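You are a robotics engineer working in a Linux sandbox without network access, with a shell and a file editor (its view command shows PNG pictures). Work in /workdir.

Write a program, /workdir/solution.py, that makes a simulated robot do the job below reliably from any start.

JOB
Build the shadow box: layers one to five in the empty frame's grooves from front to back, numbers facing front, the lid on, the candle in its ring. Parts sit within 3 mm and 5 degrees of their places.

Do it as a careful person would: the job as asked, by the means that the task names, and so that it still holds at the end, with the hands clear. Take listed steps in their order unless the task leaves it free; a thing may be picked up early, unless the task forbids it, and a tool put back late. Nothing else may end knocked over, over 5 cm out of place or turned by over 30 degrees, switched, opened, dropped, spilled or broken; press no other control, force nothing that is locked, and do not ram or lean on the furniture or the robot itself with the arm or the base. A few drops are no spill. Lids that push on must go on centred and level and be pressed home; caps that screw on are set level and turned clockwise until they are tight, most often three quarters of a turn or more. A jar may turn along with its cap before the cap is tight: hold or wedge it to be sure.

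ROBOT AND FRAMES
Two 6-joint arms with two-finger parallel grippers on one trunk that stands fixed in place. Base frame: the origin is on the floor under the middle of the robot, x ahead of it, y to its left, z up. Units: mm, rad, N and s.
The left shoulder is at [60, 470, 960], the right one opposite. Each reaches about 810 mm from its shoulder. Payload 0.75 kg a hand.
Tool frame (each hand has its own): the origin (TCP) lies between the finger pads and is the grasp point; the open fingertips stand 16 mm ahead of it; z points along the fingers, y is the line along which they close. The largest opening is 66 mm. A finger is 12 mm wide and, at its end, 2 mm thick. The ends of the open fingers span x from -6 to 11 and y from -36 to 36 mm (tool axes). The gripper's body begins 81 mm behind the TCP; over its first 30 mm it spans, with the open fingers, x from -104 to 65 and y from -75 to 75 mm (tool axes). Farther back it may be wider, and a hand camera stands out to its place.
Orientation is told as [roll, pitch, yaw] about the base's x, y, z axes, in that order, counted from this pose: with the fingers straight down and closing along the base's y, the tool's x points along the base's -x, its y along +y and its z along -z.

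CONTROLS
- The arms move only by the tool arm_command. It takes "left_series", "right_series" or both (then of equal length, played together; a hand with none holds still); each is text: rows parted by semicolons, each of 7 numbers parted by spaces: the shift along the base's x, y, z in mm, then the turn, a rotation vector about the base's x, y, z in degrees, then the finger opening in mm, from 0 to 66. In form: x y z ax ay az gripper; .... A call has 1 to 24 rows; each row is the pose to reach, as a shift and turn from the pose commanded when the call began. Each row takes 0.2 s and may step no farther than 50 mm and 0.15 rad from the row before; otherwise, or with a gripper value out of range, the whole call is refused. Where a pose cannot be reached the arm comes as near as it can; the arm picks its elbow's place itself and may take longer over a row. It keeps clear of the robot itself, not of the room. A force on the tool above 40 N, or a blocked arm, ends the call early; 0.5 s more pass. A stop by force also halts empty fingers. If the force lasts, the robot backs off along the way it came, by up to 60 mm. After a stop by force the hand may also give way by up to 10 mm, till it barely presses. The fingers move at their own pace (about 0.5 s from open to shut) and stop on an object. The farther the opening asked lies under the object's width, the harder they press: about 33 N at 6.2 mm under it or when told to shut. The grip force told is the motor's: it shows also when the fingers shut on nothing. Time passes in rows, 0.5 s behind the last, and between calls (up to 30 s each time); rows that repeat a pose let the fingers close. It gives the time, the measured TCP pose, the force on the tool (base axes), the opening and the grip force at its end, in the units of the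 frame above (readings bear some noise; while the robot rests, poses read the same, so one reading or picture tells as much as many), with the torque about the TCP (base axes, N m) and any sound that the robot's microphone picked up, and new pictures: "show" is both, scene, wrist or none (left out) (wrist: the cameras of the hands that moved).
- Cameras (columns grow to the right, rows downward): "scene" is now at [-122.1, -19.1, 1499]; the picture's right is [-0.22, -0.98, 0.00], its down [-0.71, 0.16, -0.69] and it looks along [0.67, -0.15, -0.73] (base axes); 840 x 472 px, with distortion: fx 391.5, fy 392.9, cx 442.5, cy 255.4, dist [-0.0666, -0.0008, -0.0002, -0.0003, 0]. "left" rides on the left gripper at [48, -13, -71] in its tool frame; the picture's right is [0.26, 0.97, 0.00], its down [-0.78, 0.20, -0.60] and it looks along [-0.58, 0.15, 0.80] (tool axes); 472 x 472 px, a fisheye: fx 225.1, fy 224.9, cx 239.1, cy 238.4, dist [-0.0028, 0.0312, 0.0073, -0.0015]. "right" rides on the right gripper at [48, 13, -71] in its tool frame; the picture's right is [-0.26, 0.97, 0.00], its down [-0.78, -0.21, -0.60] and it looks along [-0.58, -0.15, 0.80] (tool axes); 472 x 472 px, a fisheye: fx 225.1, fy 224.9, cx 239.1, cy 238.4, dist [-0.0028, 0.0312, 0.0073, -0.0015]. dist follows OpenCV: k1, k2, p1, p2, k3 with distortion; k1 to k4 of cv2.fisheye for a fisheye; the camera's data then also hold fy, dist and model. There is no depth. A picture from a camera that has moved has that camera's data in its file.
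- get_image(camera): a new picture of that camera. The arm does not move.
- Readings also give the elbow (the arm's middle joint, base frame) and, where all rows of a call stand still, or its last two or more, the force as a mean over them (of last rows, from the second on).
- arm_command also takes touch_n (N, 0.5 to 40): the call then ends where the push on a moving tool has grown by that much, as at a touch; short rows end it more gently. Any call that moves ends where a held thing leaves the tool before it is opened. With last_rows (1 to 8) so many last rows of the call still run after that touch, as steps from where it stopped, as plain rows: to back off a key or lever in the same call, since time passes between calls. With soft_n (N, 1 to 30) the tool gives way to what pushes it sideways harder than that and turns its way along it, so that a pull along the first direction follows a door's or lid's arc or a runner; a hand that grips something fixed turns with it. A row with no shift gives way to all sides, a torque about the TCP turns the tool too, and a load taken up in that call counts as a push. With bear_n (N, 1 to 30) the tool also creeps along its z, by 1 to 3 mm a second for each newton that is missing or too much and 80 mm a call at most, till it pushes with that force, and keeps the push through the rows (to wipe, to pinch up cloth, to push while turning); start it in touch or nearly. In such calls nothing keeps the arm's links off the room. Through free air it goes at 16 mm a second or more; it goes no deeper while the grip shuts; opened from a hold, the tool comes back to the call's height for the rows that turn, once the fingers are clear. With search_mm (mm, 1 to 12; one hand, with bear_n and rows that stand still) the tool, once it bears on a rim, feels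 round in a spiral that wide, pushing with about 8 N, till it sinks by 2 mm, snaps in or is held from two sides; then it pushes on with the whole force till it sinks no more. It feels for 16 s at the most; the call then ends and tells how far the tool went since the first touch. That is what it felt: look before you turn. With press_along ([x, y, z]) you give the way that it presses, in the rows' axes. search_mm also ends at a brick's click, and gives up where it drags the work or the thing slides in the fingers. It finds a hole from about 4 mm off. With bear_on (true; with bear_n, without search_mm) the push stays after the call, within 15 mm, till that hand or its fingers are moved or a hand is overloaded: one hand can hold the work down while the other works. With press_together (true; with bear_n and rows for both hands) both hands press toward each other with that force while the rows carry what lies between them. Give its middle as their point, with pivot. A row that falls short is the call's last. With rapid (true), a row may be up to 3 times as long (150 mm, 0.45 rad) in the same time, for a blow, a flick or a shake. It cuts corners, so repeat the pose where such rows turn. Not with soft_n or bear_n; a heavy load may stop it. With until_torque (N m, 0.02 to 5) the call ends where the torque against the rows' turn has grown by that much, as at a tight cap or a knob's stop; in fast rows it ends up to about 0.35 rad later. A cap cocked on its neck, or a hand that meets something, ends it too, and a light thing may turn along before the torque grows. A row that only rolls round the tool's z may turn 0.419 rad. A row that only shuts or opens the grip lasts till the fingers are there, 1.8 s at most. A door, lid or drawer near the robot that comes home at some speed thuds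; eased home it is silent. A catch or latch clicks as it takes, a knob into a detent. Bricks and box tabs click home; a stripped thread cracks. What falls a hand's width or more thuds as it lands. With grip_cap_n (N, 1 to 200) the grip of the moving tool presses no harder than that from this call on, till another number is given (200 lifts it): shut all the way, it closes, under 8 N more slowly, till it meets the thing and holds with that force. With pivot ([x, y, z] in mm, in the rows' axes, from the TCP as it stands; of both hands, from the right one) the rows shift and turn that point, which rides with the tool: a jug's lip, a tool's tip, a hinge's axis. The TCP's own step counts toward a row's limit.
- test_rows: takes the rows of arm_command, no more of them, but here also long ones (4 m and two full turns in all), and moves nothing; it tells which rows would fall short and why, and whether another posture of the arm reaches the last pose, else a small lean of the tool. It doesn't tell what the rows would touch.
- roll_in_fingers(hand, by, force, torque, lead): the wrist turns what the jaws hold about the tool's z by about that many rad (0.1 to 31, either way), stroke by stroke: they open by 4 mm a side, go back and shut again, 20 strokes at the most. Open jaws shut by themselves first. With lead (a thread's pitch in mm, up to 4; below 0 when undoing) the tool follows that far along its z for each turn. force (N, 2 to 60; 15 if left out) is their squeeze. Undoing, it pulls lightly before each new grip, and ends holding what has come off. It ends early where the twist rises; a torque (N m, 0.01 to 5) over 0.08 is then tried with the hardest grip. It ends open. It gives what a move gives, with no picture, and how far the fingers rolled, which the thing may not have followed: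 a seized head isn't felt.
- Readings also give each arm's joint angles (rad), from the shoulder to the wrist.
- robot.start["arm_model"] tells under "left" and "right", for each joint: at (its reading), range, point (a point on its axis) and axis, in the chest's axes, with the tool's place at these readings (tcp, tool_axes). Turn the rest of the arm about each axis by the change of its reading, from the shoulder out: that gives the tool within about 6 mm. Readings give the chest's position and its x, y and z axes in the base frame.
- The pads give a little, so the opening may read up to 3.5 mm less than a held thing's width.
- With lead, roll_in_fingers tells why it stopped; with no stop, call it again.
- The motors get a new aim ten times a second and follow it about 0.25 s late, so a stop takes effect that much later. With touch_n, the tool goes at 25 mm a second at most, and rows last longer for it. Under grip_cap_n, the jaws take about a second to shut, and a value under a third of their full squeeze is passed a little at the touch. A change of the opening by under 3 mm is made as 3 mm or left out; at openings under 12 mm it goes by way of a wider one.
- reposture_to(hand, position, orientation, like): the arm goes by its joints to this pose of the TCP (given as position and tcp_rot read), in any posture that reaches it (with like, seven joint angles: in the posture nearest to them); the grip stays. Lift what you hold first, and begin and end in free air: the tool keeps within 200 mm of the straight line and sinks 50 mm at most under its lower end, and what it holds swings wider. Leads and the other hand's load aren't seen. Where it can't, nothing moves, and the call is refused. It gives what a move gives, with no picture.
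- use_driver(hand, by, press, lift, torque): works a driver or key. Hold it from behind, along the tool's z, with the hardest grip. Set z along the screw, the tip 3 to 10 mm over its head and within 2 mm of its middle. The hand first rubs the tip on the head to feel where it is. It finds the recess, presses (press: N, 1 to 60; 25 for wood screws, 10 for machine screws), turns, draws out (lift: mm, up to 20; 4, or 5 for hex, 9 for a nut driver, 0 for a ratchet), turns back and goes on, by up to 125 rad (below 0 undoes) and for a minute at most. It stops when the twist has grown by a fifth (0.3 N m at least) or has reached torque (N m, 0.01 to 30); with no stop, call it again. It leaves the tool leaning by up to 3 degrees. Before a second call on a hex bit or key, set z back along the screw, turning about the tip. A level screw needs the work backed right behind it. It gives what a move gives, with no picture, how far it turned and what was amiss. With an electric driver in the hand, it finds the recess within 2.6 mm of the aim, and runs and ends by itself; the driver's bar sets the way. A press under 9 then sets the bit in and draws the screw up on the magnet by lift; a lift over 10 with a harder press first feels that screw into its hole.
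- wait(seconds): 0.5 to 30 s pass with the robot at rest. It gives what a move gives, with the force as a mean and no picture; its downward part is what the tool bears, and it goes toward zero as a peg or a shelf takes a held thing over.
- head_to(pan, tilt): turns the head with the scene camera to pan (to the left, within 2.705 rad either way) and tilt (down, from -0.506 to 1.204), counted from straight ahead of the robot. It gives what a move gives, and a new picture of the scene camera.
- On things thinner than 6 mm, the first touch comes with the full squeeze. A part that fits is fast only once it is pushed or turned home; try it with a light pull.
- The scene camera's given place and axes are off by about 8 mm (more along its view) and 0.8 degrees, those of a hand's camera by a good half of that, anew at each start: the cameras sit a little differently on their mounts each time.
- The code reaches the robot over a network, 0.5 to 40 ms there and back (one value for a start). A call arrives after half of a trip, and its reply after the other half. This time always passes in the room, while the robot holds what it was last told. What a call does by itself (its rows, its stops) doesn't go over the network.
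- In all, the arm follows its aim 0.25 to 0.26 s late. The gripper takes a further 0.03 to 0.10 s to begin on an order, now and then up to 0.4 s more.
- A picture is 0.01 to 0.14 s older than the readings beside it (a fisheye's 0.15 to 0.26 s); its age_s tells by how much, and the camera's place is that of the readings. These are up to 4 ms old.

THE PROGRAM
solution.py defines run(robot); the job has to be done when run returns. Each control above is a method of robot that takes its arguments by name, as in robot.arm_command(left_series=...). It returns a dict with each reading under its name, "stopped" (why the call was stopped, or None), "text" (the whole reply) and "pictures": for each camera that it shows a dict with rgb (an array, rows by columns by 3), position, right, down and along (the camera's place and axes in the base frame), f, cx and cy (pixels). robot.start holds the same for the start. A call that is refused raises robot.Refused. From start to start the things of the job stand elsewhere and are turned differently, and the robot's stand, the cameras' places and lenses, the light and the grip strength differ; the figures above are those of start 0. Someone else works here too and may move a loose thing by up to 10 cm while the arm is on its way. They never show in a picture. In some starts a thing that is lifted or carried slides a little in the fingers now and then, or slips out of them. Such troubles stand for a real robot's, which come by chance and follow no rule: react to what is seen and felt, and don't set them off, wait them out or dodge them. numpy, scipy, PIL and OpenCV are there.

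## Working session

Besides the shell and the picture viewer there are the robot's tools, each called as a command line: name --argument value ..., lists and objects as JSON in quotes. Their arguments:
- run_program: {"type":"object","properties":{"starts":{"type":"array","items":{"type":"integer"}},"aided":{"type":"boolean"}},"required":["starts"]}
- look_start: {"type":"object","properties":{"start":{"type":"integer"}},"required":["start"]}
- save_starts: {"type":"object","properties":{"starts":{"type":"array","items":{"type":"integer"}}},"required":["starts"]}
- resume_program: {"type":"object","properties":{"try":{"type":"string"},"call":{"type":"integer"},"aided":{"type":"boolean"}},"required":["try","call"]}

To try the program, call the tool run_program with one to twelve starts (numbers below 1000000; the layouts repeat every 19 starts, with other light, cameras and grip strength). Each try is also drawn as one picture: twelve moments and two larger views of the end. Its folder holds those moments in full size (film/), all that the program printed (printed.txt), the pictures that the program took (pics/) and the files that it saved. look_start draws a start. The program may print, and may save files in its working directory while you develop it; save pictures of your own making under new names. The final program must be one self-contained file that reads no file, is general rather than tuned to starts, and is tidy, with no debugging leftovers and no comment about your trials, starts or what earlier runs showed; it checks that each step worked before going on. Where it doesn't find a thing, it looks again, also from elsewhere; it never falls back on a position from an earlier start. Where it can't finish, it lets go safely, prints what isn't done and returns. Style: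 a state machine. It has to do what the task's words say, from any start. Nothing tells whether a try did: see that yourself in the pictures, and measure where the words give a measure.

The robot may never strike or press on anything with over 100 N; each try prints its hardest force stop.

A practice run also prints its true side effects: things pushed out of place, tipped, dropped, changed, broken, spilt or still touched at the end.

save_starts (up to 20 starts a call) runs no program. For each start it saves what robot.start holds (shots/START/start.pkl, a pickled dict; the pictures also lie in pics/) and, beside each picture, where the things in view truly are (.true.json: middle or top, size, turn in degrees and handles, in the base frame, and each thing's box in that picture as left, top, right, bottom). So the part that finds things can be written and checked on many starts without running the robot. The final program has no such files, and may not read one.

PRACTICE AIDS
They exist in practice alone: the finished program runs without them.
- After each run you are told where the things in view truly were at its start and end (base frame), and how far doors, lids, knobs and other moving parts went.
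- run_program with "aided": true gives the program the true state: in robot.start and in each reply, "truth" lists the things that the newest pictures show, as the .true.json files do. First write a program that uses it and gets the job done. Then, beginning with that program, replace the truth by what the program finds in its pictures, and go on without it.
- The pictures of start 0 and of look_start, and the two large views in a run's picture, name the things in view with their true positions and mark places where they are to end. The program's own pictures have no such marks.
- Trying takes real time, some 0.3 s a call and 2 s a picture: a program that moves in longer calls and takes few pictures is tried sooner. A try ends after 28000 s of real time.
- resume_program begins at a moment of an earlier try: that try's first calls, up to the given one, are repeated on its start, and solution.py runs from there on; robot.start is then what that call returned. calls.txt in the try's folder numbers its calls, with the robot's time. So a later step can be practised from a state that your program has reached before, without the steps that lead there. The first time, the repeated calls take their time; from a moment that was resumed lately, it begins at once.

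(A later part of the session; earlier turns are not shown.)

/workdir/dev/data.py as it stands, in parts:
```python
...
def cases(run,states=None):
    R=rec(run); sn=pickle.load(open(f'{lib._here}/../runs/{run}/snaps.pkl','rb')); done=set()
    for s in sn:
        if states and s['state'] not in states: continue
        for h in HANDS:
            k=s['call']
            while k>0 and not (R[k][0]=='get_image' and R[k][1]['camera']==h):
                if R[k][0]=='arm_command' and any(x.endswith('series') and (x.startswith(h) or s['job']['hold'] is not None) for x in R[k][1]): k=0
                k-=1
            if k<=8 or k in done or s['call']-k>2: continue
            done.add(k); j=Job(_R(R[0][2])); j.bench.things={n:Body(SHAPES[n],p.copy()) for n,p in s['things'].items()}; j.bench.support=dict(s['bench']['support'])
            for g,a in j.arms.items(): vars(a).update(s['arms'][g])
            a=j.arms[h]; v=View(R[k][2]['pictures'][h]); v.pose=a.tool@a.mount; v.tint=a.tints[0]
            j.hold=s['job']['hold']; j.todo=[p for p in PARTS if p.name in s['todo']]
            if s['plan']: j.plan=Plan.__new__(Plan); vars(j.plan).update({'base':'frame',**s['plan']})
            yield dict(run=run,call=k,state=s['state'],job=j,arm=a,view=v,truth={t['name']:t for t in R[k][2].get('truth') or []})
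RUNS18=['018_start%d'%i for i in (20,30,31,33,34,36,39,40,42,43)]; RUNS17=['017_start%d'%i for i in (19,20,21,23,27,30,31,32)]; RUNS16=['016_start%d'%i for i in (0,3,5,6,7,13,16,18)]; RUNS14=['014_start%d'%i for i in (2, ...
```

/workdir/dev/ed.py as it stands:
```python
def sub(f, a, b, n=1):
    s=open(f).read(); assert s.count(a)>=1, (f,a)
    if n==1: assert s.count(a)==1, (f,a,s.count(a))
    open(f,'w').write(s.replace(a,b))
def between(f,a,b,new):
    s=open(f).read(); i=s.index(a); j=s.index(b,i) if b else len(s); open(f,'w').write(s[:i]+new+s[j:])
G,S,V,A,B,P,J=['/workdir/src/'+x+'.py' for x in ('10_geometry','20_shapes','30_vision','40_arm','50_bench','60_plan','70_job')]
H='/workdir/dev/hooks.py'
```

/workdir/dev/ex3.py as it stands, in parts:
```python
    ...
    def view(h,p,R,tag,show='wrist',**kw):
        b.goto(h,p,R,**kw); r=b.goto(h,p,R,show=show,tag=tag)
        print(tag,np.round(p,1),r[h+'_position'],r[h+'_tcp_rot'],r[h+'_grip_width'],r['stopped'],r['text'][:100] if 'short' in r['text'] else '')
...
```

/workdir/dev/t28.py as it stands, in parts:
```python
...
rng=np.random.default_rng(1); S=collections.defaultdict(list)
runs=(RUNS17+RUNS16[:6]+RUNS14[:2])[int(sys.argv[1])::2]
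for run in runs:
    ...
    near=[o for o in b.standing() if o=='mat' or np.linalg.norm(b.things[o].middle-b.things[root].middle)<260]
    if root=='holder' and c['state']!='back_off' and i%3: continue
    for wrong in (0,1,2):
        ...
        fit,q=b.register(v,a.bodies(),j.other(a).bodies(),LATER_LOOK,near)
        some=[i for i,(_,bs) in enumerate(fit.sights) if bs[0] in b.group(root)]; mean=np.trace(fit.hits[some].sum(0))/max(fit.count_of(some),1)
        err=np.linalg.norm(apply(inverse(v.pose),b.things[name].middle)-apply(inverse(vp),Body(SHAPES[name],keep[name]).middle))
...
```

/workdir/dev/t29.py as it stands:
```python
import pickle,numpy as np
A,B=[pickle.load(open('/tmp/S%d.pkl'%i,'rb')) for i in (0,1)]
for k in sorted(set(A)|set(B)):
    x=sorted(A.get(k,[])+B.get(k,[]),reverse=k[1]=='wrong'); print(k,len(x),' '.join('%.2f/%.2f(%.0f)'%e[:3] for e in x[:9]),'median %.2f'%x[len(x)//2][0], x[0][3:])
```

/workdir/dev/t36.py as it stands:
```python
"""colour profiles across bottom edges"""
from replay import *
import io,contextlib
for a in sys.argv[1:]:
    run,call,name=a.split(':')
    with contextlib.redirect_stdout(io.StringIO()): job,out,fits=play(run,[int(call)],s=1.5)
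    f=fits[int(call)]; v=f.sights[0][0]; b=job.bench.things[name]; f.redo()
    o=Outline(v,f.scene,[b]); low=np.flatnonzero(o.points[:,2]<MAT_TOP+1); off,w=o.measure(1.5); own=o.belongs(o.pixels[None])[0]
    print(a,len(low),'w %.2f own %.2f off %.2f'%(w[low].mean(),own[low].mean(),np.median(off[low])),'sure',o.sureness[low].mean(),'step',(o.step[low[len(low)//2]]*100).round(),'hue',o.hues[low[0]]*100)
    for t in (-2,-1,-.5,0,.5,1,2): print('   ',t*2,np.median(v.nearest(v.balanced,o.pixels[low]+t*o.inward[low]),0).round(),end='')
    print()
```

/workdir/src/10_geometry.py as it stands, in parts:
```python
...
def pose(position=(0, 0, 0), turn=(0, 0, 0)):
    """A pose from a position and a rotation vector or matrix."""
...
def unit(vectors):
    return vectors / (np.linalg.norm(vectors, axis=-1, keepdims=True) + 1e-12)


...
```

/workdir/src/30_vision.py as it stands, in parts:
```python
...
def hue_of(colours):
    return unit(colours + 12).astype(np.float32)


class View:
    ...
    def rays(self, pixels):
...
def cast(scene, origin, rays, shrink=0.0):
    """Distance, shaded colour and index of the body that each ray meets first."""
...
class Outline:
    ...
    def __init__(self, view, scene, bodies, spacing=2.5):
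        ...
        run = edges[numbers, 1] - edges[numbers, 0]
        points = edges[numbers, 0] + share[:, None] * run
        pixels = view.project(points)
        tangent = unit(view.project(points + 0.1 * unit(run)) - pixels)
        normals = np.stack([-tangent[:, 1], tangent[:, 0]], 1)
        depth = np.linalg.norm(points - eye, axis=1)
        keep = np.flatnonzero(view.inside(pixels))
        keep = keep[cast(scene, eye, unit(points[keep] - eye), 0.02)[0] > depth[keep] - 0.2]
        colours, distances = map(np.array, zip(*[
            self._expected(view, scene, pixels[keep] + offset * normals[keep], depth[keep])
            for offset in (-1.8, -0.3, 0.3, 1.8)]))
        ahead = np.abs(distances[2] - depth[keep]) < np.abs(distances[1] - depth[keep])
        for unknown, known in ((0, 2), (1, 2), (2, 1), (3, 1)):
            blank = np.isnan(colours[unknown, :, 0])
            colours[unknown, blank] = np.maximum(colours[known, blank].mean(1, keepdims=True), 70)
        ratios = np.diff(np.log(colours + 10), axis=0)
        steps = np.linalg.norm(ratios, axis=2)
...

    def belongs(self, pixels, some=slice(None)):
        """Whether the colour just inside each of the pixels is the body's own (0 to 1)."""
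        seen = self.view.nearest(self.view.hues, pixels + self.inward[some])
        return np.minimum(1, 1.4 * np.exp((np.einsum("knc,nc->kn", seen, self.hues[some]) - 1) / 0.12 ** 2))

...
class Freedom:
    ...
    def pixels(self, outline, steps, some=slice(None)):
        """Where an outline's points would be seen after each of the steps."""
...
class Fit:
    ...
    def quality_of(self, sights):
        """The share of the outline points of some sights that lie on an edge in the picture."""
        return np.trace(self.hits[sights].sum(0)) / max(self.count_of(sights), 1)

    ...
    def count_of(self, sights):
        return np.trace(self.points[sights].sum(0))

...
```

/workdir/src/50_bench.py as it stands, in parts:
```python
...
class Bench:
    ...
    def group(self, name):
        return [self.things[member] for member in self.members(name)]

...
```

```bash
cd /workdir/dev && export OMP_NUM_THREADS=1 && python - <<'E'
from ed import *
between(V,'        colours, distances = map(np.array','    def belongs','''        colours, distances, met = map(np.array, zip(*[
            self._expected(view, scene, pixels[keep] + offset * normals[keep], depth[keep])
            for offset in (-1.8, -0.3, 0.3, 1.8)]))
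        own, behind = np.isin(met, [scene.index(body) for body in bodies]), np.abs(distances - depth[keep])
        ahead = np.where(own[1] == own[2], behind[2] < behind[1], own[2])
        foot = (own[1] != own[2]) & (behind[1] + behind[2] < 2)  # where it stands on something, in its own shadow
        colours[foot & ~own] *= 0.65
        for unknown, known in ((0, 2), (1, 2), (2, 1), (3, 1)):
            blank = np.isnan(colours[unknown, :, 0])
            colours[unknown, blank] = np.maximum(colours[known, blank].mean(1, keepdims=True), 70)
        ratios = np.diff(np.log(colours + 10), axis=0)
        steps = np.linalg.norm(ratios, axis=2)
        clean = (steps[1] > 0.2) & (steps[0] < 0.15) & (steps[2] < 0.15)
        keep = keep[clean]
        self.view, self.bodies = view, bodies
        self.points, self.pixels, self.normals = points[keep], pixels[keep], normals[keep]
        self.step = unit(colours[2, clean] - colours[1, clean])
        self.slack = np.hypot(1, 0.5 * view.focal[0] / depth[keep])  # near by, the model's own errors show
        contrast = np.maximum(ratios[1].std(1) / 0.12, (np.abs(ratios[1].mean(1)) - 0.5) / 0.4)
        self.sureness = np.clip(contrast * ~foot, 0.25, 1)[clean]  # shadows and mere shading may hide an edge
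        self.inward = np.where(ahead[clean, None], 2.0, -2.0) * self.normals
        self.hues = hue_of(np.where(ahead[:, None], colours[2], colours[1])[clean])

    @staticmethod
    def _expected(view, scene, pixels, depth):
        distance, colour, index = cast(scene, view.pose[:3, 3], view.rays(pixels))
        colour *= 1 - 0.2 * np.clip((distance - depth) / 40, 0, 1)[:, None]
        colour[index < 0] = np.nan
        return colour, distance, index

''')
sub('t28.py',"runs=(RUNS17+RUNS16[:6]+RUNS14[:2])","runs=(RUNS18+RUNS17[2:])")
sub('t28.py',"if root=='holder' and c['state']!='back_off' and i%3: continue","if root=='holder' and name!=5 and i%4: continue")
sub('t28.py',"some=[i for i,(_,bs) in enumerate(fit.sights) if bs[0] in b.group(root)]; mean=np.trace(fit.hits[some].sum(0))/max(fit.count_of(some),1)","some=[i for i,(_,bs) in enumerate(fit.sights) if bs[0] in b.group(root)]; mean=fit.quality_of(some)")
sub('data.py',"j.bench.support=dict(s['bench']['support'])","j.bench.support=dict(s['bench']['support']); j.bench.platform.pose=s.get('platform',pose())")
E
time (python t28.py 0 & python t28.py 1; wait) 2>&1 | tail; python t29.py | cut -c1-260
```

```text
('candle', 'right') 23 0.84/0.88(0) 0.86/0.90(0) 0.86/0.90(0) 0.92/0.93(0) 0.92/0.93(0) 0.92/0.93(0) 0.93/0.94(0) 0.93/0.94(0) 0.94/0.95(0) median 0.96 ('018_start40', 278)
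('candle', 'wrong') 13 0.13/0.18(29) 0.12/0.15(90) 0.10/0.13(78) 0.10/0.15(78) 0.09/0.10(17) 0.08/0.08(17) 0.06/0.08(67) 0.02/0.05(66) 0.02/0.03(71) median 0.06 ('018_start36', 298)
('holder', 'right') 87 0.37/0.58(1) 0.39/0.61(0) 0.39/0.59(1) 0.39/0.60(0) 0.39/0.62(1) 0.47/0.62(1) 0.48/0.62(1) 0.48/0.63(1) 0.51/0.64(1) median 0.60 ('018_start34', 280)
('holder', 'wrong') 57 0.36/0.66(4) 0.35/0.39(43) 0.34/0.39(42) 0.34/0.39(42) 0.31/0.34(46) 0.31/0.34(46) 0.30/0.34(46) 0.26/0.35(4) 0.25/0.29(45) median 0.09 ('018_start43', 206)
('lid', 'right') 89 0.52/0.63(1) 0.52/0.63(1) 0.54/0.64(0) 0.56/0.66(1) 0.56/0.65(1) 0.57/0.65(0) 0.57/0.66(1) 0.57/0.67(1) 0.59/0.68(1) median 0.93 ('017_start30', 279)
('lid', 'wrong') 37 0.68/0.75(4) 0.23/0.25(43) 0.22/0.65(55) 0.21/0.23(44) 0.20/0.70(19) 0.17/0.55(68) 0.14/0.60(70) 0.13/0.69(18) 0.11/0.16(88) median 0.05 ('017_start30', 261)
real	2m16.189s
user	4m5.474s
sys	0m1.064s
```

```bash
cd /workdir/dev && export OMP_NUM_THREADS=1 && python - <<'E'
from ed import *
sub(V,"(behind[1] + behind[2] < 2)  # where it stands on something, in its own shadow","(np.where(ahead, behind[1], behind[2]) < 2)  # where it stands, in its own shadow")
E
python t36.py 018_start34:211:holder 017_start30:279:lid | grep sure; time (python t28.py 0 & python t28.py 1; wait) 2>&1 | tail; python t29.py | cut -c1-260
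```

```text
018_start34:211:holder 48 w 0.02 own 0.80 off -1.28 sure 0.25 step [  5. -67. -74.] hue [67.3 54.9 49.6]
017_start30:279:lid 89 w 0.85 own 0.91 off -0.23 sure 0.25 step [ 94.   9. -31.] hue [70.7 57.7 40.8]
('candle', 'right') 22 0.83/0.87(0) 0.85/0.89(0) 0.85/0.90(0) 0.91/0.93(0) 0.92/0.93(0) 0.92/0.94(0) 0.93/0.95(0) 0.93/0.94(0) 0.93/0.95(0) median 0.95 ('018_start40', 278)
('candle', 'wrong') 14 0.14/0.16(90) 0.12/0.17(77) 0.09/0.13(17) 0.08/0.09(17) 0.05/0.11(78) 0.04/0.05(48) 0.04/0.05(46) 0.01/0.02(69) 0.01/0.02(66) median 0.01 ('018_start33', 288)
('holder', 'right') 86 0.55/0.65(0) 0.55/0.65(0) 0.56/0.61(1) 0.56/0.65(0) 0.56/0.64(1) 0.56/0.62(1) 0.57/0.65(1) 0.57/0.62(1) 0.57/0.68(0) median 0.67 ('017_start30', 215)
('holder', 'wrong') 58 0.35/0.39(43) 0.34/0.41(42) 0.33/0.40(42) 0.28/0.33(46) 0.28/0.32(46) 0.28/0.32(46) 0.25/0.35(4) 0.25/0.28(42) 0.25/0.29(45) median 0.07 ('017_start21', 183)
('lid', 'right') 87 0.90/0.93(0) 0.92/0.94(0) 0.92/0.94(1) 0.92/0.94(0) 0.92/0.95(1) 0.92/0.94(0) 0.92/0.95(0) 0.92/0.95(1) 0.93/0.95(1) median 0.95 ('018_start42', 248)
('lid', 'wrong') 39 0.98/0.98(4) 0.53/0.75(69) 0.23/0.25(43) 0.23/0.69(55) 0.21/0.23(44) 0.19/0.61(68) 0.14/0.65(42) 0.13/0.64(41) 0.13/0.69(18) median 0.06 ('017_start30', 261)
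real	2m16.039s
user	4m4.345s
sys	0m1.290s
```

```bash
cd /workdir && wc -l src/*.py && ls runs | tail -30
```

```text
  165 src/10_geometry.py
   94 src/20_shapes.py
  387 src/30_vision.py
  200 src/40_arm.py
  156 src/50_bench.py
  245 src/60_plan.py
  383 src/70_job.py
 1630 total
014_start2
014_start4
014_start8
015_start8
016_start0
016_start13
016_start16
016_start18
016_start3
016_start5
016_start6
016_start7
017_start19
017_start20
017_start21
017_start23
017_start27
017_start30
017_start31
017_start32
018_start20
018_start30
018_start31
018_start33
018_start34
018_start36
018_start39
018_start40
018_start42
018_start43
```

```bash
cd /workdir && cat src/70_job.py
```

```text
# ---------------------------------------------------------------- the job

FIRST_LOOK, LATER_LOOK = np.array([0.035] * 3 + [11.0] * 3), np.array([0.014] * 3 + [4.0] * 3)
HEAD_LOOK = np.array([0.012] * 3 + [6.0] * 3)
HEAD_POSES = ((0.0, 0.95), (0.35, 1.05), (-0.35, 0.85))
SEARCH_SPOTS = ((330, 380, 1030), (330, 120, 1030), (470, 250, 1030))  # for the left hand; mirrored for the right
TROUBLES_PER_PART = 8
# Where a part may wait for its turn, counted from just over its seat, in the frame's axes.
STAGING = ((0, 0, 0), (0, 25, 0), (0, 0, 90))
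# Where a part is aimed at each try, along the frame's x and y, counted in its play.
DITHER = ((0, 0), (0, 0), (1.5, 1), (-1.5, -1), (1.5, -1), (-1.5, 1))


class Job:
    """The state machine.  Each state is a method that returns the next one."""

    def __init__(self, robot):
        self.robot, self.bench = robot, Bench()
        self.arms = {hand: Arm(robot, hand) for hand in HANDS}
        self.todo, self.troubles, self.tries, self.numbers_read = list(PARTS), 0, 0, False
        self.plan = self.hold = self.origin = None

    def run(self):
        state = self.begin
        while state:
            try:
                state = state()
            except (Trouble, self.robot.Refused) as trouble:
                print(f"Trouble with {title(self.part.name) if self.todo else 'the way back'}: {trouble}")
                self.troubles += 1
                state = self.back_off if self.troubles <= TROUBLES_PER_PART else self.give_up

    # ---- shorthands

    @property
    def part(self):
        return self.todo[0]

    @property
    def body(self):
        return self.bench.things[self.part.name]

    @property
    def worker(self):
        return self.arms[self.plan.hand]

    @property
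    def watcher(self):
        return self.other(self.worker)

    def other(self, arm):
        return next(one for one in self.arms.values() if one is not arm)

    def seat(self, height=0.0):
        """Where the part is aimed, at a height over its place."""
        dither = pose([*np.multiply(DITHER[self.tries], self.part.play), height])
        return self.bench.things[self.plan.base].pose @ dither @ self.plan.seat

    def miss(self, height):
        """How far the held part's feet are from where they are aimed at a height, in the axes of its base."""
        offsets = apply(self.worker.tool @ self.hold, self.part.feet) - apply(self.seat(height), self.part.feet)
        return offsets @ self.bench.things[self.plan.base].pose[:3, :3]

    def height(self):
        return self.miss(0)[:, 2].mean()

    def lined_up(self, height, play):
        return np.all(np.abs(self.miss(height)) < (*play, 4.0))

    def down_to(self, height):
        return np.all(self.miss(height)[:, 2] < 3.5) and np.all(np.abs(self.miss(height)[:, :2]) < 4.5)

    # ---- moving

    def load_of(self, arm):
        """The body that an arm holds, if any, at its present place."""
        if self.hold is None or arm is not self.worker:
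            return []
        self.body.pose = arm.tool @ self.hold
        return [self.body]

    def room_for(self, arm):
        """A function that tells how far an arm and its load are from all else at a tool pose, up to 25 mm."""
        load = self.load_of(arm)
        obstacles = self.bench.bodies(but=load) + OFF_LIMITS + self.other(arm).bodies()
        return lambda tool: clearance(limbs(arm.hand, tool, max(arm.width, arm.opening))
                                      + [Body(one.shape, tool @ self.hold) for one in load], obstacles, 25)

    def travel(self, arm, *goals):
        """Takes an arm to the first of the goals that it has a free way to."""
        for goal in goals:
            path = Maze(arm.hand, arm.tool, goal, self.room_for(arm)).way()
            if path:
                arm.move(path, 20 if self.load_of(arm) else 30)
                self.load_of(arm)
                return
        raise Trouble(f"the {arm.hand} arm has no free way")

    def aim(self, height, run_up, play):
        """Brings the held part to a height over its seat."""
        self.worker.home_in(self.seat(height) @ inverse(self.hold), run_up, self.room_for(self.worker),
                            lambda _: self.lined_up(height, play))

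    def park(self, arm):
        if np.linalg.norm(arm.tool[:3, 3] - PARKED[arm.hand][:3, 3]) > 60:
            self.travel(arm, PARKED[arm.hand])
        if not self.load_of(arm) and arm.opening < 66:
            arm.grip(66.0)

    def park_both(self):
        for arm in sorted(self.arms.values(), key=lambda one: self.plan is not None and one is self.worker):
            self.park(arm)

    def go_and_look(self, arm, points, dislike, hiding, busy=()):
        obstacles = self.bench.bodies() + OFF_LIMITS + self.other(arm).bodies() + list(busy)
        sample = View(self.robot.start["pictures"][arm.hand])
        self.travel(arm, *lookouts(arm, sample, points, dislike, hiding, obstacles)[:4])

    def lower(self, depth, force):
        """Lowers the held part in short steps till it is at a height over its seat, or is held up."""
        arm, heights = self.worker, [self.height()]
        while heights[-1] > depth + 1.5 and arm.push < force and (len(heights) < 5 or heights[-5] > heights[-1] + 3.5):
            if heights[-1] > self.part.mouth:
                arm.move([lifted(arm.tool, -9)], 4)
            else:
                arm.move([self.seat(max(heights[-1] - 9, depth - 2.5)) @ inverse(self.hold)], 5, 0.8)
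            heights.append(self.height())

    # ---- seeing

    def overviews(self):
        """Pictures of the bench, from the head and then from the free hands, each with its arm and its likely error."""
        for pan, tilt in HEAD_POSES:
            yield View(self.robot.head_to(pan=pan, tilt=tilt)["pictures"]["scene"]), None, HEAD_LOOK
        for arm in self.arms.values():
            for x, y, z in () if self.load_of(arm) else SEARCH_SPOTS:
                self.travel(arm, pose([x, y * SIDE[arm.hand], z], TOOL_DOWN))
                yield arm.look(), arm, FIRST_LOOK
            self.park(arm)

    def locate(self, arm, name):
        """Finds from a hand's camera where that hand truly is, and where a thing and its neighbours stand."""
        bench, view = self.bench, arm.look()
        root = bench.members(name)[0]
        near = [one for one in bench.standing()
                if one == "mat" or np.linalg.norm(bench.things[one].middle - bench.things[root].middle) < 260]
        for spread in (LATER_LOOK, FIRST_LOOK, 1.6 * FIRST_LOOK)[not arm.located:]:
            fit, qualities = bench.register(view, arm.bodies(), self.other(arm).bodies(), spread, near)
            if qualities.get(root, 0) > GOOD_FIT:
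                arm.learn(view.pose @ inverse(arm.mount))
                bench.platform.pose = pose((arm.tool - arm.reading)[:3, 3] * [1, 1, 0])
                return view
            fit.undo()
        raise Trouble(f"{title(root)} is not where it was")

    def watch(self):
        """Finds from both hand cameras where the frame is, the held part over it, and the part in the fingers."""
        worker, watcher, part, body = self.worker, self.watcher, self.part, self.body
        body.pose = worker.tool @ part.snug(self.hold)
        own, side, group = worker.look(), watcher.look(), self.bench.group("frame")
        holding, looking, frame = worker.bodies(), watcher.bodies(), group[:1]
        scene = self.bench.bodies() + holding + looking
        sights = [(side, frame), (own, frame), (side, [body])] + [(own, [body])] * (not part.flat)

        def attempt(widely):
            pushing = Freedom(group, pose(frame[0].middle), (0.0002, 0.0002, 0.02, 3.0, 3.0, 0.05))
            watching = Freedom([side] + looking, side.pose, LATER_LOOK / 4)
            carrying = Freedom([own, body] + holding, own.pose, LATER_LOOK)
            sliding = Freedom([body], worker.tool @ part.between_pads(self.hold),
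                              (0.004, 0.05, 0.004 if part.flat else 0.03, 2.0, 0.3, 2.0))
            fit = Fit(scene, sights, [pushing, watching, sliding, carrying])
            if widely:
                Fit(scene, sights[:1], [pushing, watching]).search(200).refine((3,))
                Fit(scene, sights[3:] or sights[2:], [sliding]).search(200)
                Fit(scene, sights[1:3], [carrying]).search()
                Fit(scene, sights[2:], [sliding]).search(200)
            return fit.refine((3, 2, 1.5, 1.5))

        fit = best_of(attempt, (False, True))
        if min(fit.quality_of([0, 1]), fit.quality_of(range(2, len(sights)))) < GOOD_FIT:
            fit.undo()
            raise Trouble("it or the frame is not where it should be")
        worker.learn(own.pose @ inverse(worker.mount))
        self.hold = inverse(worker.tool) @ body.pose

    def sits(self):
        """Tells from the hand cameras whether the part that has been let go is in its place."""
        arms = [self.watcher] + [self.worker] * (not self.part.flat)
        sights, body = [(self.locate(arm, "frame"), [self.body]) for arm in arms], self.body
        scene, place = self.bench.bodies() + self.watcher.bodies() + self.worker.bodies(), body.middle
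        seated = Fit(scene, sights, [Freedom([body], pose(place), (0.004, 0.004, 0.004, 0.5, 0.5, 0.5))])
        if seated.refine().undo().weakest_of(range(len(arms))) > GOOD_FIT:
            return True
        astray = Fit(scene, sights, [Freedom([body], pose(place), (0.03, 0.03, 0.01, 3, 3, 10))]).search().refine()
        if astray.quality > 0.75 and astray.evidence > 60:
            return np.linalg.norm(body.middle - place) < 3
        astray.undo()
        if not self.part.flat:
            self.bench.forget(self.part.name)
        return self.part.flat  # a layer that is down in its groove may show too little of itself

    # ---- states

    def begin(self):
        for arm in self.arms.values():
            self.park(arm)
            arm.calibrate()
        return self.survey

    def survey(self):
        if not self.todo:
            return None
        missing = [name for name in STANDING if name not in self.bench.support]
        for view, viewer, spread in self.overviews():
            hiding = [body for arm in self.arms.values() if arm is not viewer for body in arm.bodies()]
            missing = self.bench.update(view, viewer.bodies() if viewer else [], hiding, spread, missing)
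            if not missing:
                self.park_both()
                return self.carry if self.hold is not None else self.choose if self.numbers_read else self.read_numbers
        raise Trouble(f"{title(missing[0])} is not to be seen")

    def read_numbers(self):
        holder = self.bench.things["holder"].pose
        arm = self.arms["left" if holder[1, 3] > 0 else "right"]
        points = np.array([apply(self.bench.things[number].pose, [tab_place(number), 0, 101]) for number in LAYERS])
        self.go_and_look(arm, points, lambda away: 4 * (away @ holder[:3, 0]) ** 2 + (away[:, 0] > 0), [])
        self.bench.face_layers(self.locate(arm, "holder"), arm.bodies())
        self.numbers_read = True
        return self.choose

    def choose(self):
        part = self.part
        self.plan = plan_for(part, self.body.pose, "frame", part.seat, self.bench, self.arms)
        if self.plan is None and not part.flat:
            self.plan = relay_for(part, self.bench, self.arms)
        if self.plan is None:
            raise Trouble("no grip reaches both places")
        self.body.pose = self.body.pose @ self.plan.turn
        self.park(self.watcher)
        return self.reach

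    def reach(self):
        arm = self.worker
        self.travel(arm, lifted(self.body.pose @ self.plan.grip, 75))
        arm.calibrate()
        self.locate(arm, self.part.name)
        arm.opening = self.part.opening
        return self.grasp

    def grasp(self):
        arm, part = self.worker, self.part
        for height, play in ((part.over, (2.5, 2.5, 5.0)), (0, (1.5, 1.5, 2.0))):
            def is_there(tool, slack=1.0):
                offset = tool - lifted(self.body.pose @ self.plan.grip, height)
                return np.all(np.abs(offset[:3, 3]) < slack * np.array(play))

            for _ in range(4):
                arm.home_in(lifted(self.body.pose @ self.plan.grip, height), part.over + 22 - height, self.room_for(arm), is_there)
                self.locate(arm, part.name)
                if is_there(arm.tool, 1.4):
                    break
            else:
                raise Trouble("the hand does not get to it")
        arm.grip(0.0)
        if arm.empty:
            arm.grip(part.opening)
            raise Trouble("the fingers shut on nothing")
        self.hold, self.origin = part.snug(inverse(arm.tool) @ self.body.pose), self.body.pose
        self.bench.support[part.name] = "hand"
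        return self.lift

    def lift(self):
        self.worker.rise(self.part.lift)
        return self.carry

    def carry(self):
        arm, axes, self.tries = self.worker, self.bench.things["frame"].pose[:3, :3], 0
        goals = [pose(axes @ shift) @ self.seat(self.part.clear + 20) @ inverse(self.hold) for shift in STAGING]
        room = self.room_for(arm)
        costs = [rank + arm.strain(goal) - min(room(goal), 20) / 3 for rank, goal in enumerate(goals)]
        self.travel(arm, *(goals[rank] for rank in np.argsort(costs) if costs[rank] < np.inf or rank == 0))
        return self.post_watcher if self.plan.base == "frame" else self.set_aside

    def set_aside(self):
        self.aim(15, self.part.clear, (3, 3))
        self.lower(0, 5)
        return self.release

    def post_watcher(self):
        part, frame, low = self.part, self.bench.things["frame"].pose, self.seat(self.part.mouth + 5)
        points = np.vstack([apply(low, part.feet), apply(low, (self.body.shape.low + self.body.shape.high) / 2),
                            apply(frame, part.marks)])
        hiding = limbs(self.plan.hand, low @ inverse(self.hold), part.thickness) + self.bench.bodies(but=[self.body])
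        busy = [body for height in (self.plan.release, part.mouth, part.clear)
                for body in limbs(self.plan.hand, self.seat(height) @ inverse(self.hold), part.opening)]
        self.go_and_look(self.watcher, points, lambda away: part.dislike(away @ frame[:3, :3]), hiding, busy)
        self.locate(self.watcher, "frame")
        self.watch()
        return self.align

    def align(self):
        part, hover = self.part, self.part.mouth + 5
        self.aim(part.clear, 20, (2.5, 2.5))
        for _ in range(6):
            self.watch()
            if self.lined_up(hover, np.multiply(part.play, 1.4)):
                return self.insert
            self.aim(hover, part.clear + 15 - hover, part.play)
        raise Trouble("it cannot be lined up")

    def insert(self):
        part, force = self.part, 7 + self.part.firmness * self.tries
        self.lower(part.engaged, force)
        self.watch()
        if self.down_to(part.engaged):
            self.lower(self.plan.release, force)
            if self.down_to(max(part.releases)):
                return self.release
        if self.tries + 1 == len(DITHER):
            raise Trouble("it does not go in")
        self.tries += 1
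        self.worker.rise(part.clear + 10 - self.height())
        return self.align

    def release(self):
        self.worker.grip(self.part.thickness + 10.0)
        self.hold, self.tries = None, 0
        self.body.pose, self.bench.support[self.part.name] = self.seat(), self.plan.base
        self.worker.rise(60)
        return self.check

    def check(self):
        if self.plan.base != "frame":
            del self.bench.support[self.part.name]
        elif self.sits():
            self.todo, self.troubles = self.todo[1:], 0
        else:
            raise Trouble("it does not sit in its place")
        self.park_both()
        return self.survey

    def back_off(self):
        """Draws the hands straight up out of the work and parks them, to look at the bench anew."""
        if self.hold is not None and self.worker.empty:
            self.hold = None
            self.worker.grip(self.part.thickness + 10.0)
            self.body.pose, self.bench.support[self.part.name] = self.origin, "holder"
            if not self.part.flat:
                self.bench.forget(self.part.name)
        for arm in self.arms.values():
            for _ in range(6):
                load, higher = self.load_of(arm), lifted(arm.tool, 25)
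                gap = clearance(gripper(arm.tool, arm.width) + load, self.bench.bodies(but=load))
                if gap < 15 and arm.strain(higher) < np.inf:
                    arm.move([higher], 10)
        self.park_both()
        return self.begin

    def give_up(self):
        """Sets a held part down where it came from, clears the hands and tells what is left."""
        troubles = Trouble, self.robot.Refused
        if self.hold is not None:
            arm, self.tries = self.worker, 0
            self.plan = replace(self.plan, base="mat", seat=inverse(self.bench.things["mat"].pose) @ self.origin)
            with suppress(*troubles):
                self.back_off()
                self.carry()
                self.aim(20, self.part.clear, (2, 2))
            with suppress(*troubles):
                for _ in range(60):
                    if arm.push < 5:
                        arm.move([lifted(arm.tool, -8)], 5)
            self.hold = None
            arm.grip(self.part.thickness + 10.0)
        with suppress(*troubles):
            self.back_off()
        print("Not done:", ", ".join(title(part.name) for part in self.todo) or "parking the hands")


def run(robot):
    Job(robot).run()
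```

```bash
cd /workdir && cat src/10_geometry.py src/20_shapes.py
```

```text
"""Builds the shadow box: five layers into the frame, the lid on, the candle into its ring.

The head camera finds the things.  Every grasp and every fit is then steered by a hand
camera, by laying 3-D models of the parts onto the edges in its picture.
Units are mm and rad; poses are 4 x 4 matrices in the base frame.
"""
from contextlib import suppress
from dataclasses import dataclass, replace
from functools import cached_property

import cv2
import numpy as np
from numpy.linalg import inv as inverse
from scipy.linalg import eigvalsh
from scipy.optimize import linear_sum_assignment
from scipy.spatial import ConvexHull
from scipy.spatial.transform import Rotation

DEG = np.pi / 180
UP = np.array([0.0, 0.0, 1.0])
HANDS = ("left", "right")
SIDE = {"left": 1.0, "right": -1.0}


# ---------------------------------------------------------------- geometry

def pose(position=(0, 0, 0), turn=(0, 0, 0)):
    """A pose from a position and a rotation vector or matrix."""
    turn = np.asarray(turn, float)
    result = np.eye(4)
    result[:3, :3] = turn if turn.ndim == 2 else cv2.Rodrigues(turn)[0]
    result[:3, 3] = position
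    return result


def apply(m, points):
    return np.asarray(points, float) @ m[:3, :3].T + m[:3, 3]


def turn_of(m):
    return Rotation.from_matrix(m[:3, :3]).as_rotvec()


def yaw_of(m):
    return np.arctan2(m[1, 0], m[0, 0])


def lean_of(m):
    return np.arccos(np.clip(m[2, 2], -1, 1))


def lifted(m, height):
    return pose(height * UP) @ m


def blend(start, end, share):
    turn = pose(turn=share * turn_of(end @ inverse(start))) @ start
    return pose(start[:3, 3] + share * (end[:3, 3] - start[:3, 3]), turn[:3, :3])


def wrap(angle):
    return (angle + np.pi) % (2 * np.pi) - np.pi


def unit(vectors):
    return vectors / (np.linalg.norm(vectors, axis=-1, keepdims=True) + 1e-12)


class Solid:
    """A convex piece of one colour.  Its edges are looked for in pictures if it is traced."""

    def __init__(self, corners, colour, traced=True):
        hull = ConvexHull(np.asarray(corners, float))
        self.corners, self.colour, self.traced = hull.points, colour, traced
        self.planes = hull.equations[np.unique(hull.equations.round(5) + 0.0, axis=0, return_index=True)[1]]
        self.edges = []
        normals = hull.equations[:, :3]
        for face, neighbours in enumerate(hull.neighbors):
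            for opposite, other in enumerate(neighbours):
                if face < other and normals[face] @ normals[other] < 0.9999:
                    ends = hull.points[np.delete(hull.simplices[face], opposite)]
                    self.edges.append([ends[0], ends[1], normals[face], normals[other]])


def box(xs, ys, zs, colour, traced=True):
    return Solid([(x, y, z) for x in xs for y in ys for z in zs], colour, traced)


def column(centre, rings, colour, traced=True):
    """An upright round piece, given as (radius, height) pairs."""
    angles = np.arange(24) * np.pi / 12
    return Solid([(centre[0] + r * np.cos(a), centre[1] + r * np.sin(a), z) for r, z in rings for a in angles],
                 colour, traced)


class Shape:
    """Some solids that move as one."""

    def __init__(self, solids):
        counts = [len(s.planes) for s in solids]
        self.solids = solids
        self.planes = np.vstack([s.planes for s in solids])
        self.first = np.cumsum([0] + counts[:-1])
        self.owner = np.repeat(np.arange(len(solids)), counts)
        self.colours = np.array([s.colour for s in solids], float)
        self.edges = np.array([e for s in solids if s.traced for e in s.edges]).reshape(-1, 4, 3)
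        self.wires = np.vstack([np.linspace(e[0], e[1], 2 + int(np.linalg.norm(e[1] - e[0]) / 5))
                                for s in solids for e in s.edges])
        self.wires = self.wires[np.unique((self.wires / 2).round(), axis=0, return_index=True)[1]]
        corners = np.vstack([s.corners for s in solids])
        self.low, self.high = corners.min(0), corners.max(0)

    def cast(self, origin, rays, shrink=0.0):
        """Distance, colour and normal of what each ray meets first."""
        slope = rays @ self.planes[:, :3].T
        slope[np.abs(slope) < 1e-9] = 1e-9
        along = -(self.planes[:, :3] @ origin + self.planes[:, 3] + shrink) / slope
        entries = np.where(slope < 0, along, -np.inf)
        enter = np.maximum.reduceat(entries, self.first, axis=1)
        leave = np.minimum.reduceat(np.where(slope > 0, along, np.inf), self.first, axis=1)
        distance = np.where((enter < leave) & (enter > 0), enter, np.inf)
        solid = distance.argmin(1)
        face = np.where(self.owner == solid[:, None], entries, -np.inf).argmax(1)
        return distance.min(1), self.colours[solid], self.planes[face, :3]

    def may_meet(self, origin, rays):
        rays = np.where(np.abs(rays) < 1e-9, 1e-9, rays)
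        a, b = (self.low - origin) / rays, (self.high - origin) / rays
        leave = np.maximum(a, b).min(1)
        return (np.minimum(a, b).max(1) <= leave) & (leave > 0)

    def gap(self, points, enough):
        """About how near the nearest point comes to the shape, or enough if none comes nearer than that."""
        points = points[np.all((points > self.low - enough) & (points < self.high + enough), axis=1)]
        heights = points @ self.planes[:, :3].T + self.planes[:, 3]
        return np.maximum.reduceat(heights, self.first, axis=1).min(initial=enough)


class Body:
    def __init__(self, shape, place):
        self.shape, self.pose = shape, place

    @property
    def middle(self):
        return apply(self.pose, (self.shape.low + self.shape.high) / 2)

    @property
    def radius(self):
        return np.linalg.norm(self.shape.high - self.shape.low) / 2


def clearance(bodies, others, enough=20.0):
    for body in bodies:
        for other in others:
            if np.linalg.norm(body.middle - other.middle) < body.radius + other.radius + enough:
                between = inverse(other.pose) @ body.pose
                enough = min(enough, other.shape.gap(apply(between, body.shape.wires), max(enough, 0.0)),
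                             body.shape.gap(apply(inverse(between), other.shape.wires), max(enough, 0.0)))
    return enough


def merged(bodies):
    """One shape of several bodies, in the axes of the first."""
    return Shape([Solid(apply(inverse(bodies[0].pose) @ body.pose, solid.corners), solid.colour, solid.traced)
                  for body in bodies for solid in body.shape.solids])

# ---------------------------------------------------------------- the things

MAT_TOP = 749.0
WOOD, RIB, GROOVE, PAPER = (160, 127, 84), (205, 178, 125), (108, 88, 58), (215, 205, 170)
WALNUT, KNOB, BRASS, WAX = (68, 52, 45), (98, 70, 60), (175, 135, 45), (205, 198, 168)
FLAME, TEAL, WHITE, BLACK = (205, 150, 60), (60, 112, 111), (215, 215, 215), (2, 2, 2)
LAYER_COLOURS = {1: (42, 85, 58), 2: (125, 36, 44), 3: (42, 135, 132), 4: (98, 76, 138), 5: (31, 49, 100)}
GREY, ANY_LAYER = (55, 55, 58), (60, 60, 90)
SCENERY_HEIGHTS = {1: 30, 2: 40, 3: 45, 4: 60, 5: 85}

# The frame's axes: x to the right as seen from the front, y from its front face to the back, z up from the mat.
BASE, FLOOR, RIM = 10.3, 12.0, 106.0
LID_SEAT = pose([0, 33, 99])
CANDLE_SEAT = pose([0, 92, FLOOR])
SLOT_FLOOR, SLOT_PLACES = 8.0, (-60, -30, 0, 30, 60)


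def groove(number):
    return pose([0, 4 + 10 * number, FLOOR])


def tab_place(number):
    return 22.0 * (number - 3)


def both_sides(xs, ys, zs, colour):
    return [box([side * x for x in xs], ys, zs, colour) for side in (1, -1)]


def frame_solids():
    solids = [box((-70, 70), (0, 115), (0, BASE), WOOD), box((-54, 54), (63, 65.9), (21, 96), PAPER)]
    solids += both_sides((60, 70), (0, 66), (0, RIM), WOOD) + both_sides((54, 60), (6, 60), (0, 99), GROOVE)
    for ys in ((0, 6), (60, 66)):
        solids += [box((-61, 61), ys, zs, WOOD) for zs in ((0, 21.2), (95.4, RIM))]
        solids += both_sides((53.5, 61), ys, (0, 100), WOOD)
    for rib in range(6):
        solids += both_sides((54, 60), (max(6, 7.6 + 10 * rib - 2 * (rib == 0)), min(60, 10.4 + 10 * rib)),
                             (RIM - 0.3, RIM), RIB)
    angles = np.arange(17) * np.pi / 8
    for pair in zip(angles, angles[1:]):
        corners = [(r * np.cos(a), r * np.sin(a), z) for r in (16.7, 22) for a in pair for z in (-6.7, 9.3)]
        solids.append(Solid(apply(CANDLE_SEAT, corners), BRASS))
    return solids


def lid_solids(y=0.0, z=0.0):
    return [box((-74, 74), (y - 37, y + 37), (z, z + 33.5), WOOD), column((0, y), [(9.5, z + 30), (9.5, z + 53)], KNOB)]


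def layer_shape(number):
    """A layer stands on its origin, with x to the right as seen from its numbered side."""
    x, colour = tab_place(number), LAYER_COLOURS[number]
    return Shape([box((-59, 59), (-1, 1), (0, 10), colour), box((-59, 59), (-1, 1), (78, 90), colour),
                  *both_sides((54, 59), (-1, 1), (0, 90), colour),
                  box((-58, 58), (-0.99, 0.99), (5, SCENERY_HEIGHTS[number]), colour, traced=False),
                  box((x - 10, x + 10), (-1, 1), (89, 113), colour), box((x - 8, x + 8), (-1.1, 0), (91, 111), WHITE)])


FRAME = Shape(frame_solids())
LID = Shape(lid_solids())
SAMPLE = Shape([box((-70, 70), (0, 66), (0, RIM), WOOD), box((-70, 70), (0, 115), (0, BASE), WOOD)] + lid_solids(33, 99))
CANDLE = Shape([column((0, 0), [(15, 0), (15, 68.5)], WAX), column((0, 0), [(2, 68), (3.5, 76), (0.5, 88)], FLAME)])
HOLDER = Shape([box((-66, 66), (-75, 75), (0, 21), WALNUT)])
FULL_HOLDER = Shape(HOLDER.solids + [box((-59, 59), (y - 3, y + 3), (20, 98), ANY_LAYER) for y in SLOT_PLACES])
LAYERS = {number: layer_shape(number) for number in LAYER_COLOURS}
MAT = Shape([box((-390, 390), (-117.5, 117.5), (-9, 0), TEAL)])
PLATFORM = Shape([box((-400, 186), (-620, 620), (800, 835), GREY, traced=False)])


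def finger_shape(side, whole):
    """One finger, with y counted from its pad.  Only the edges of its tip are looked for."""
    tip = [(x, y, 16) for x in (-2.05, 7.86) for y in (0.07, 1.5)]
    tip += [(14.9, 2.2, -8), (-10.2, 2.2, -8), (12.7, 11.9, -8), (-10.2, 11.9, -8)]
    pieces = [tip]
    if whole:
        pieces = [[(x, y, 17) for x in (-3, 9) for y in (0, 2)]
                  + [(x, y, -16) for x in (-14, 18.5) for y in (2.5, 17)],
                  [(x, y, z) for x, z in ((18, -15), (25, -22), (28, -32), (24, -75), (-28, -75), (-26, -40), (-14, -15))
                   for y in (2.5, 18 if z > -20 else 30)]]
    shape = Shape([Solid([(x, side * y, z) for x, y, z in piece], BLACK, not whole) for piece in pieces])
    shape.edges = shape.edges[shape.edges[:, :2, 2].max(1, initial=0) > 0]
    return shape


FINGERS = {side: finger_shape(side, True) for side in (1, -1)}
FINGER_TIPS = {side: finger_shape(side, False) for side in (1, -1)}
HAND = Shape([box((-104, 66), (-75, 75), (-135, -81), BLACK, False), box((28, 70), (-35, 35), (-81, -64), BLACK, False),
              box((-45, 45), (-50, 50), (-245, -135), BLACK, False)])
FOREARM_SHAPE = Shape([box((-40, 300), (-45, 45), (-45, 45), BLACK, False)])


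def gripper(tool, width):
    return [Body(HAND, tool)] + [Body(FINGERS[side], tool @ pose([0, side * width / 2, 0])) for side in (1, -1)]
```

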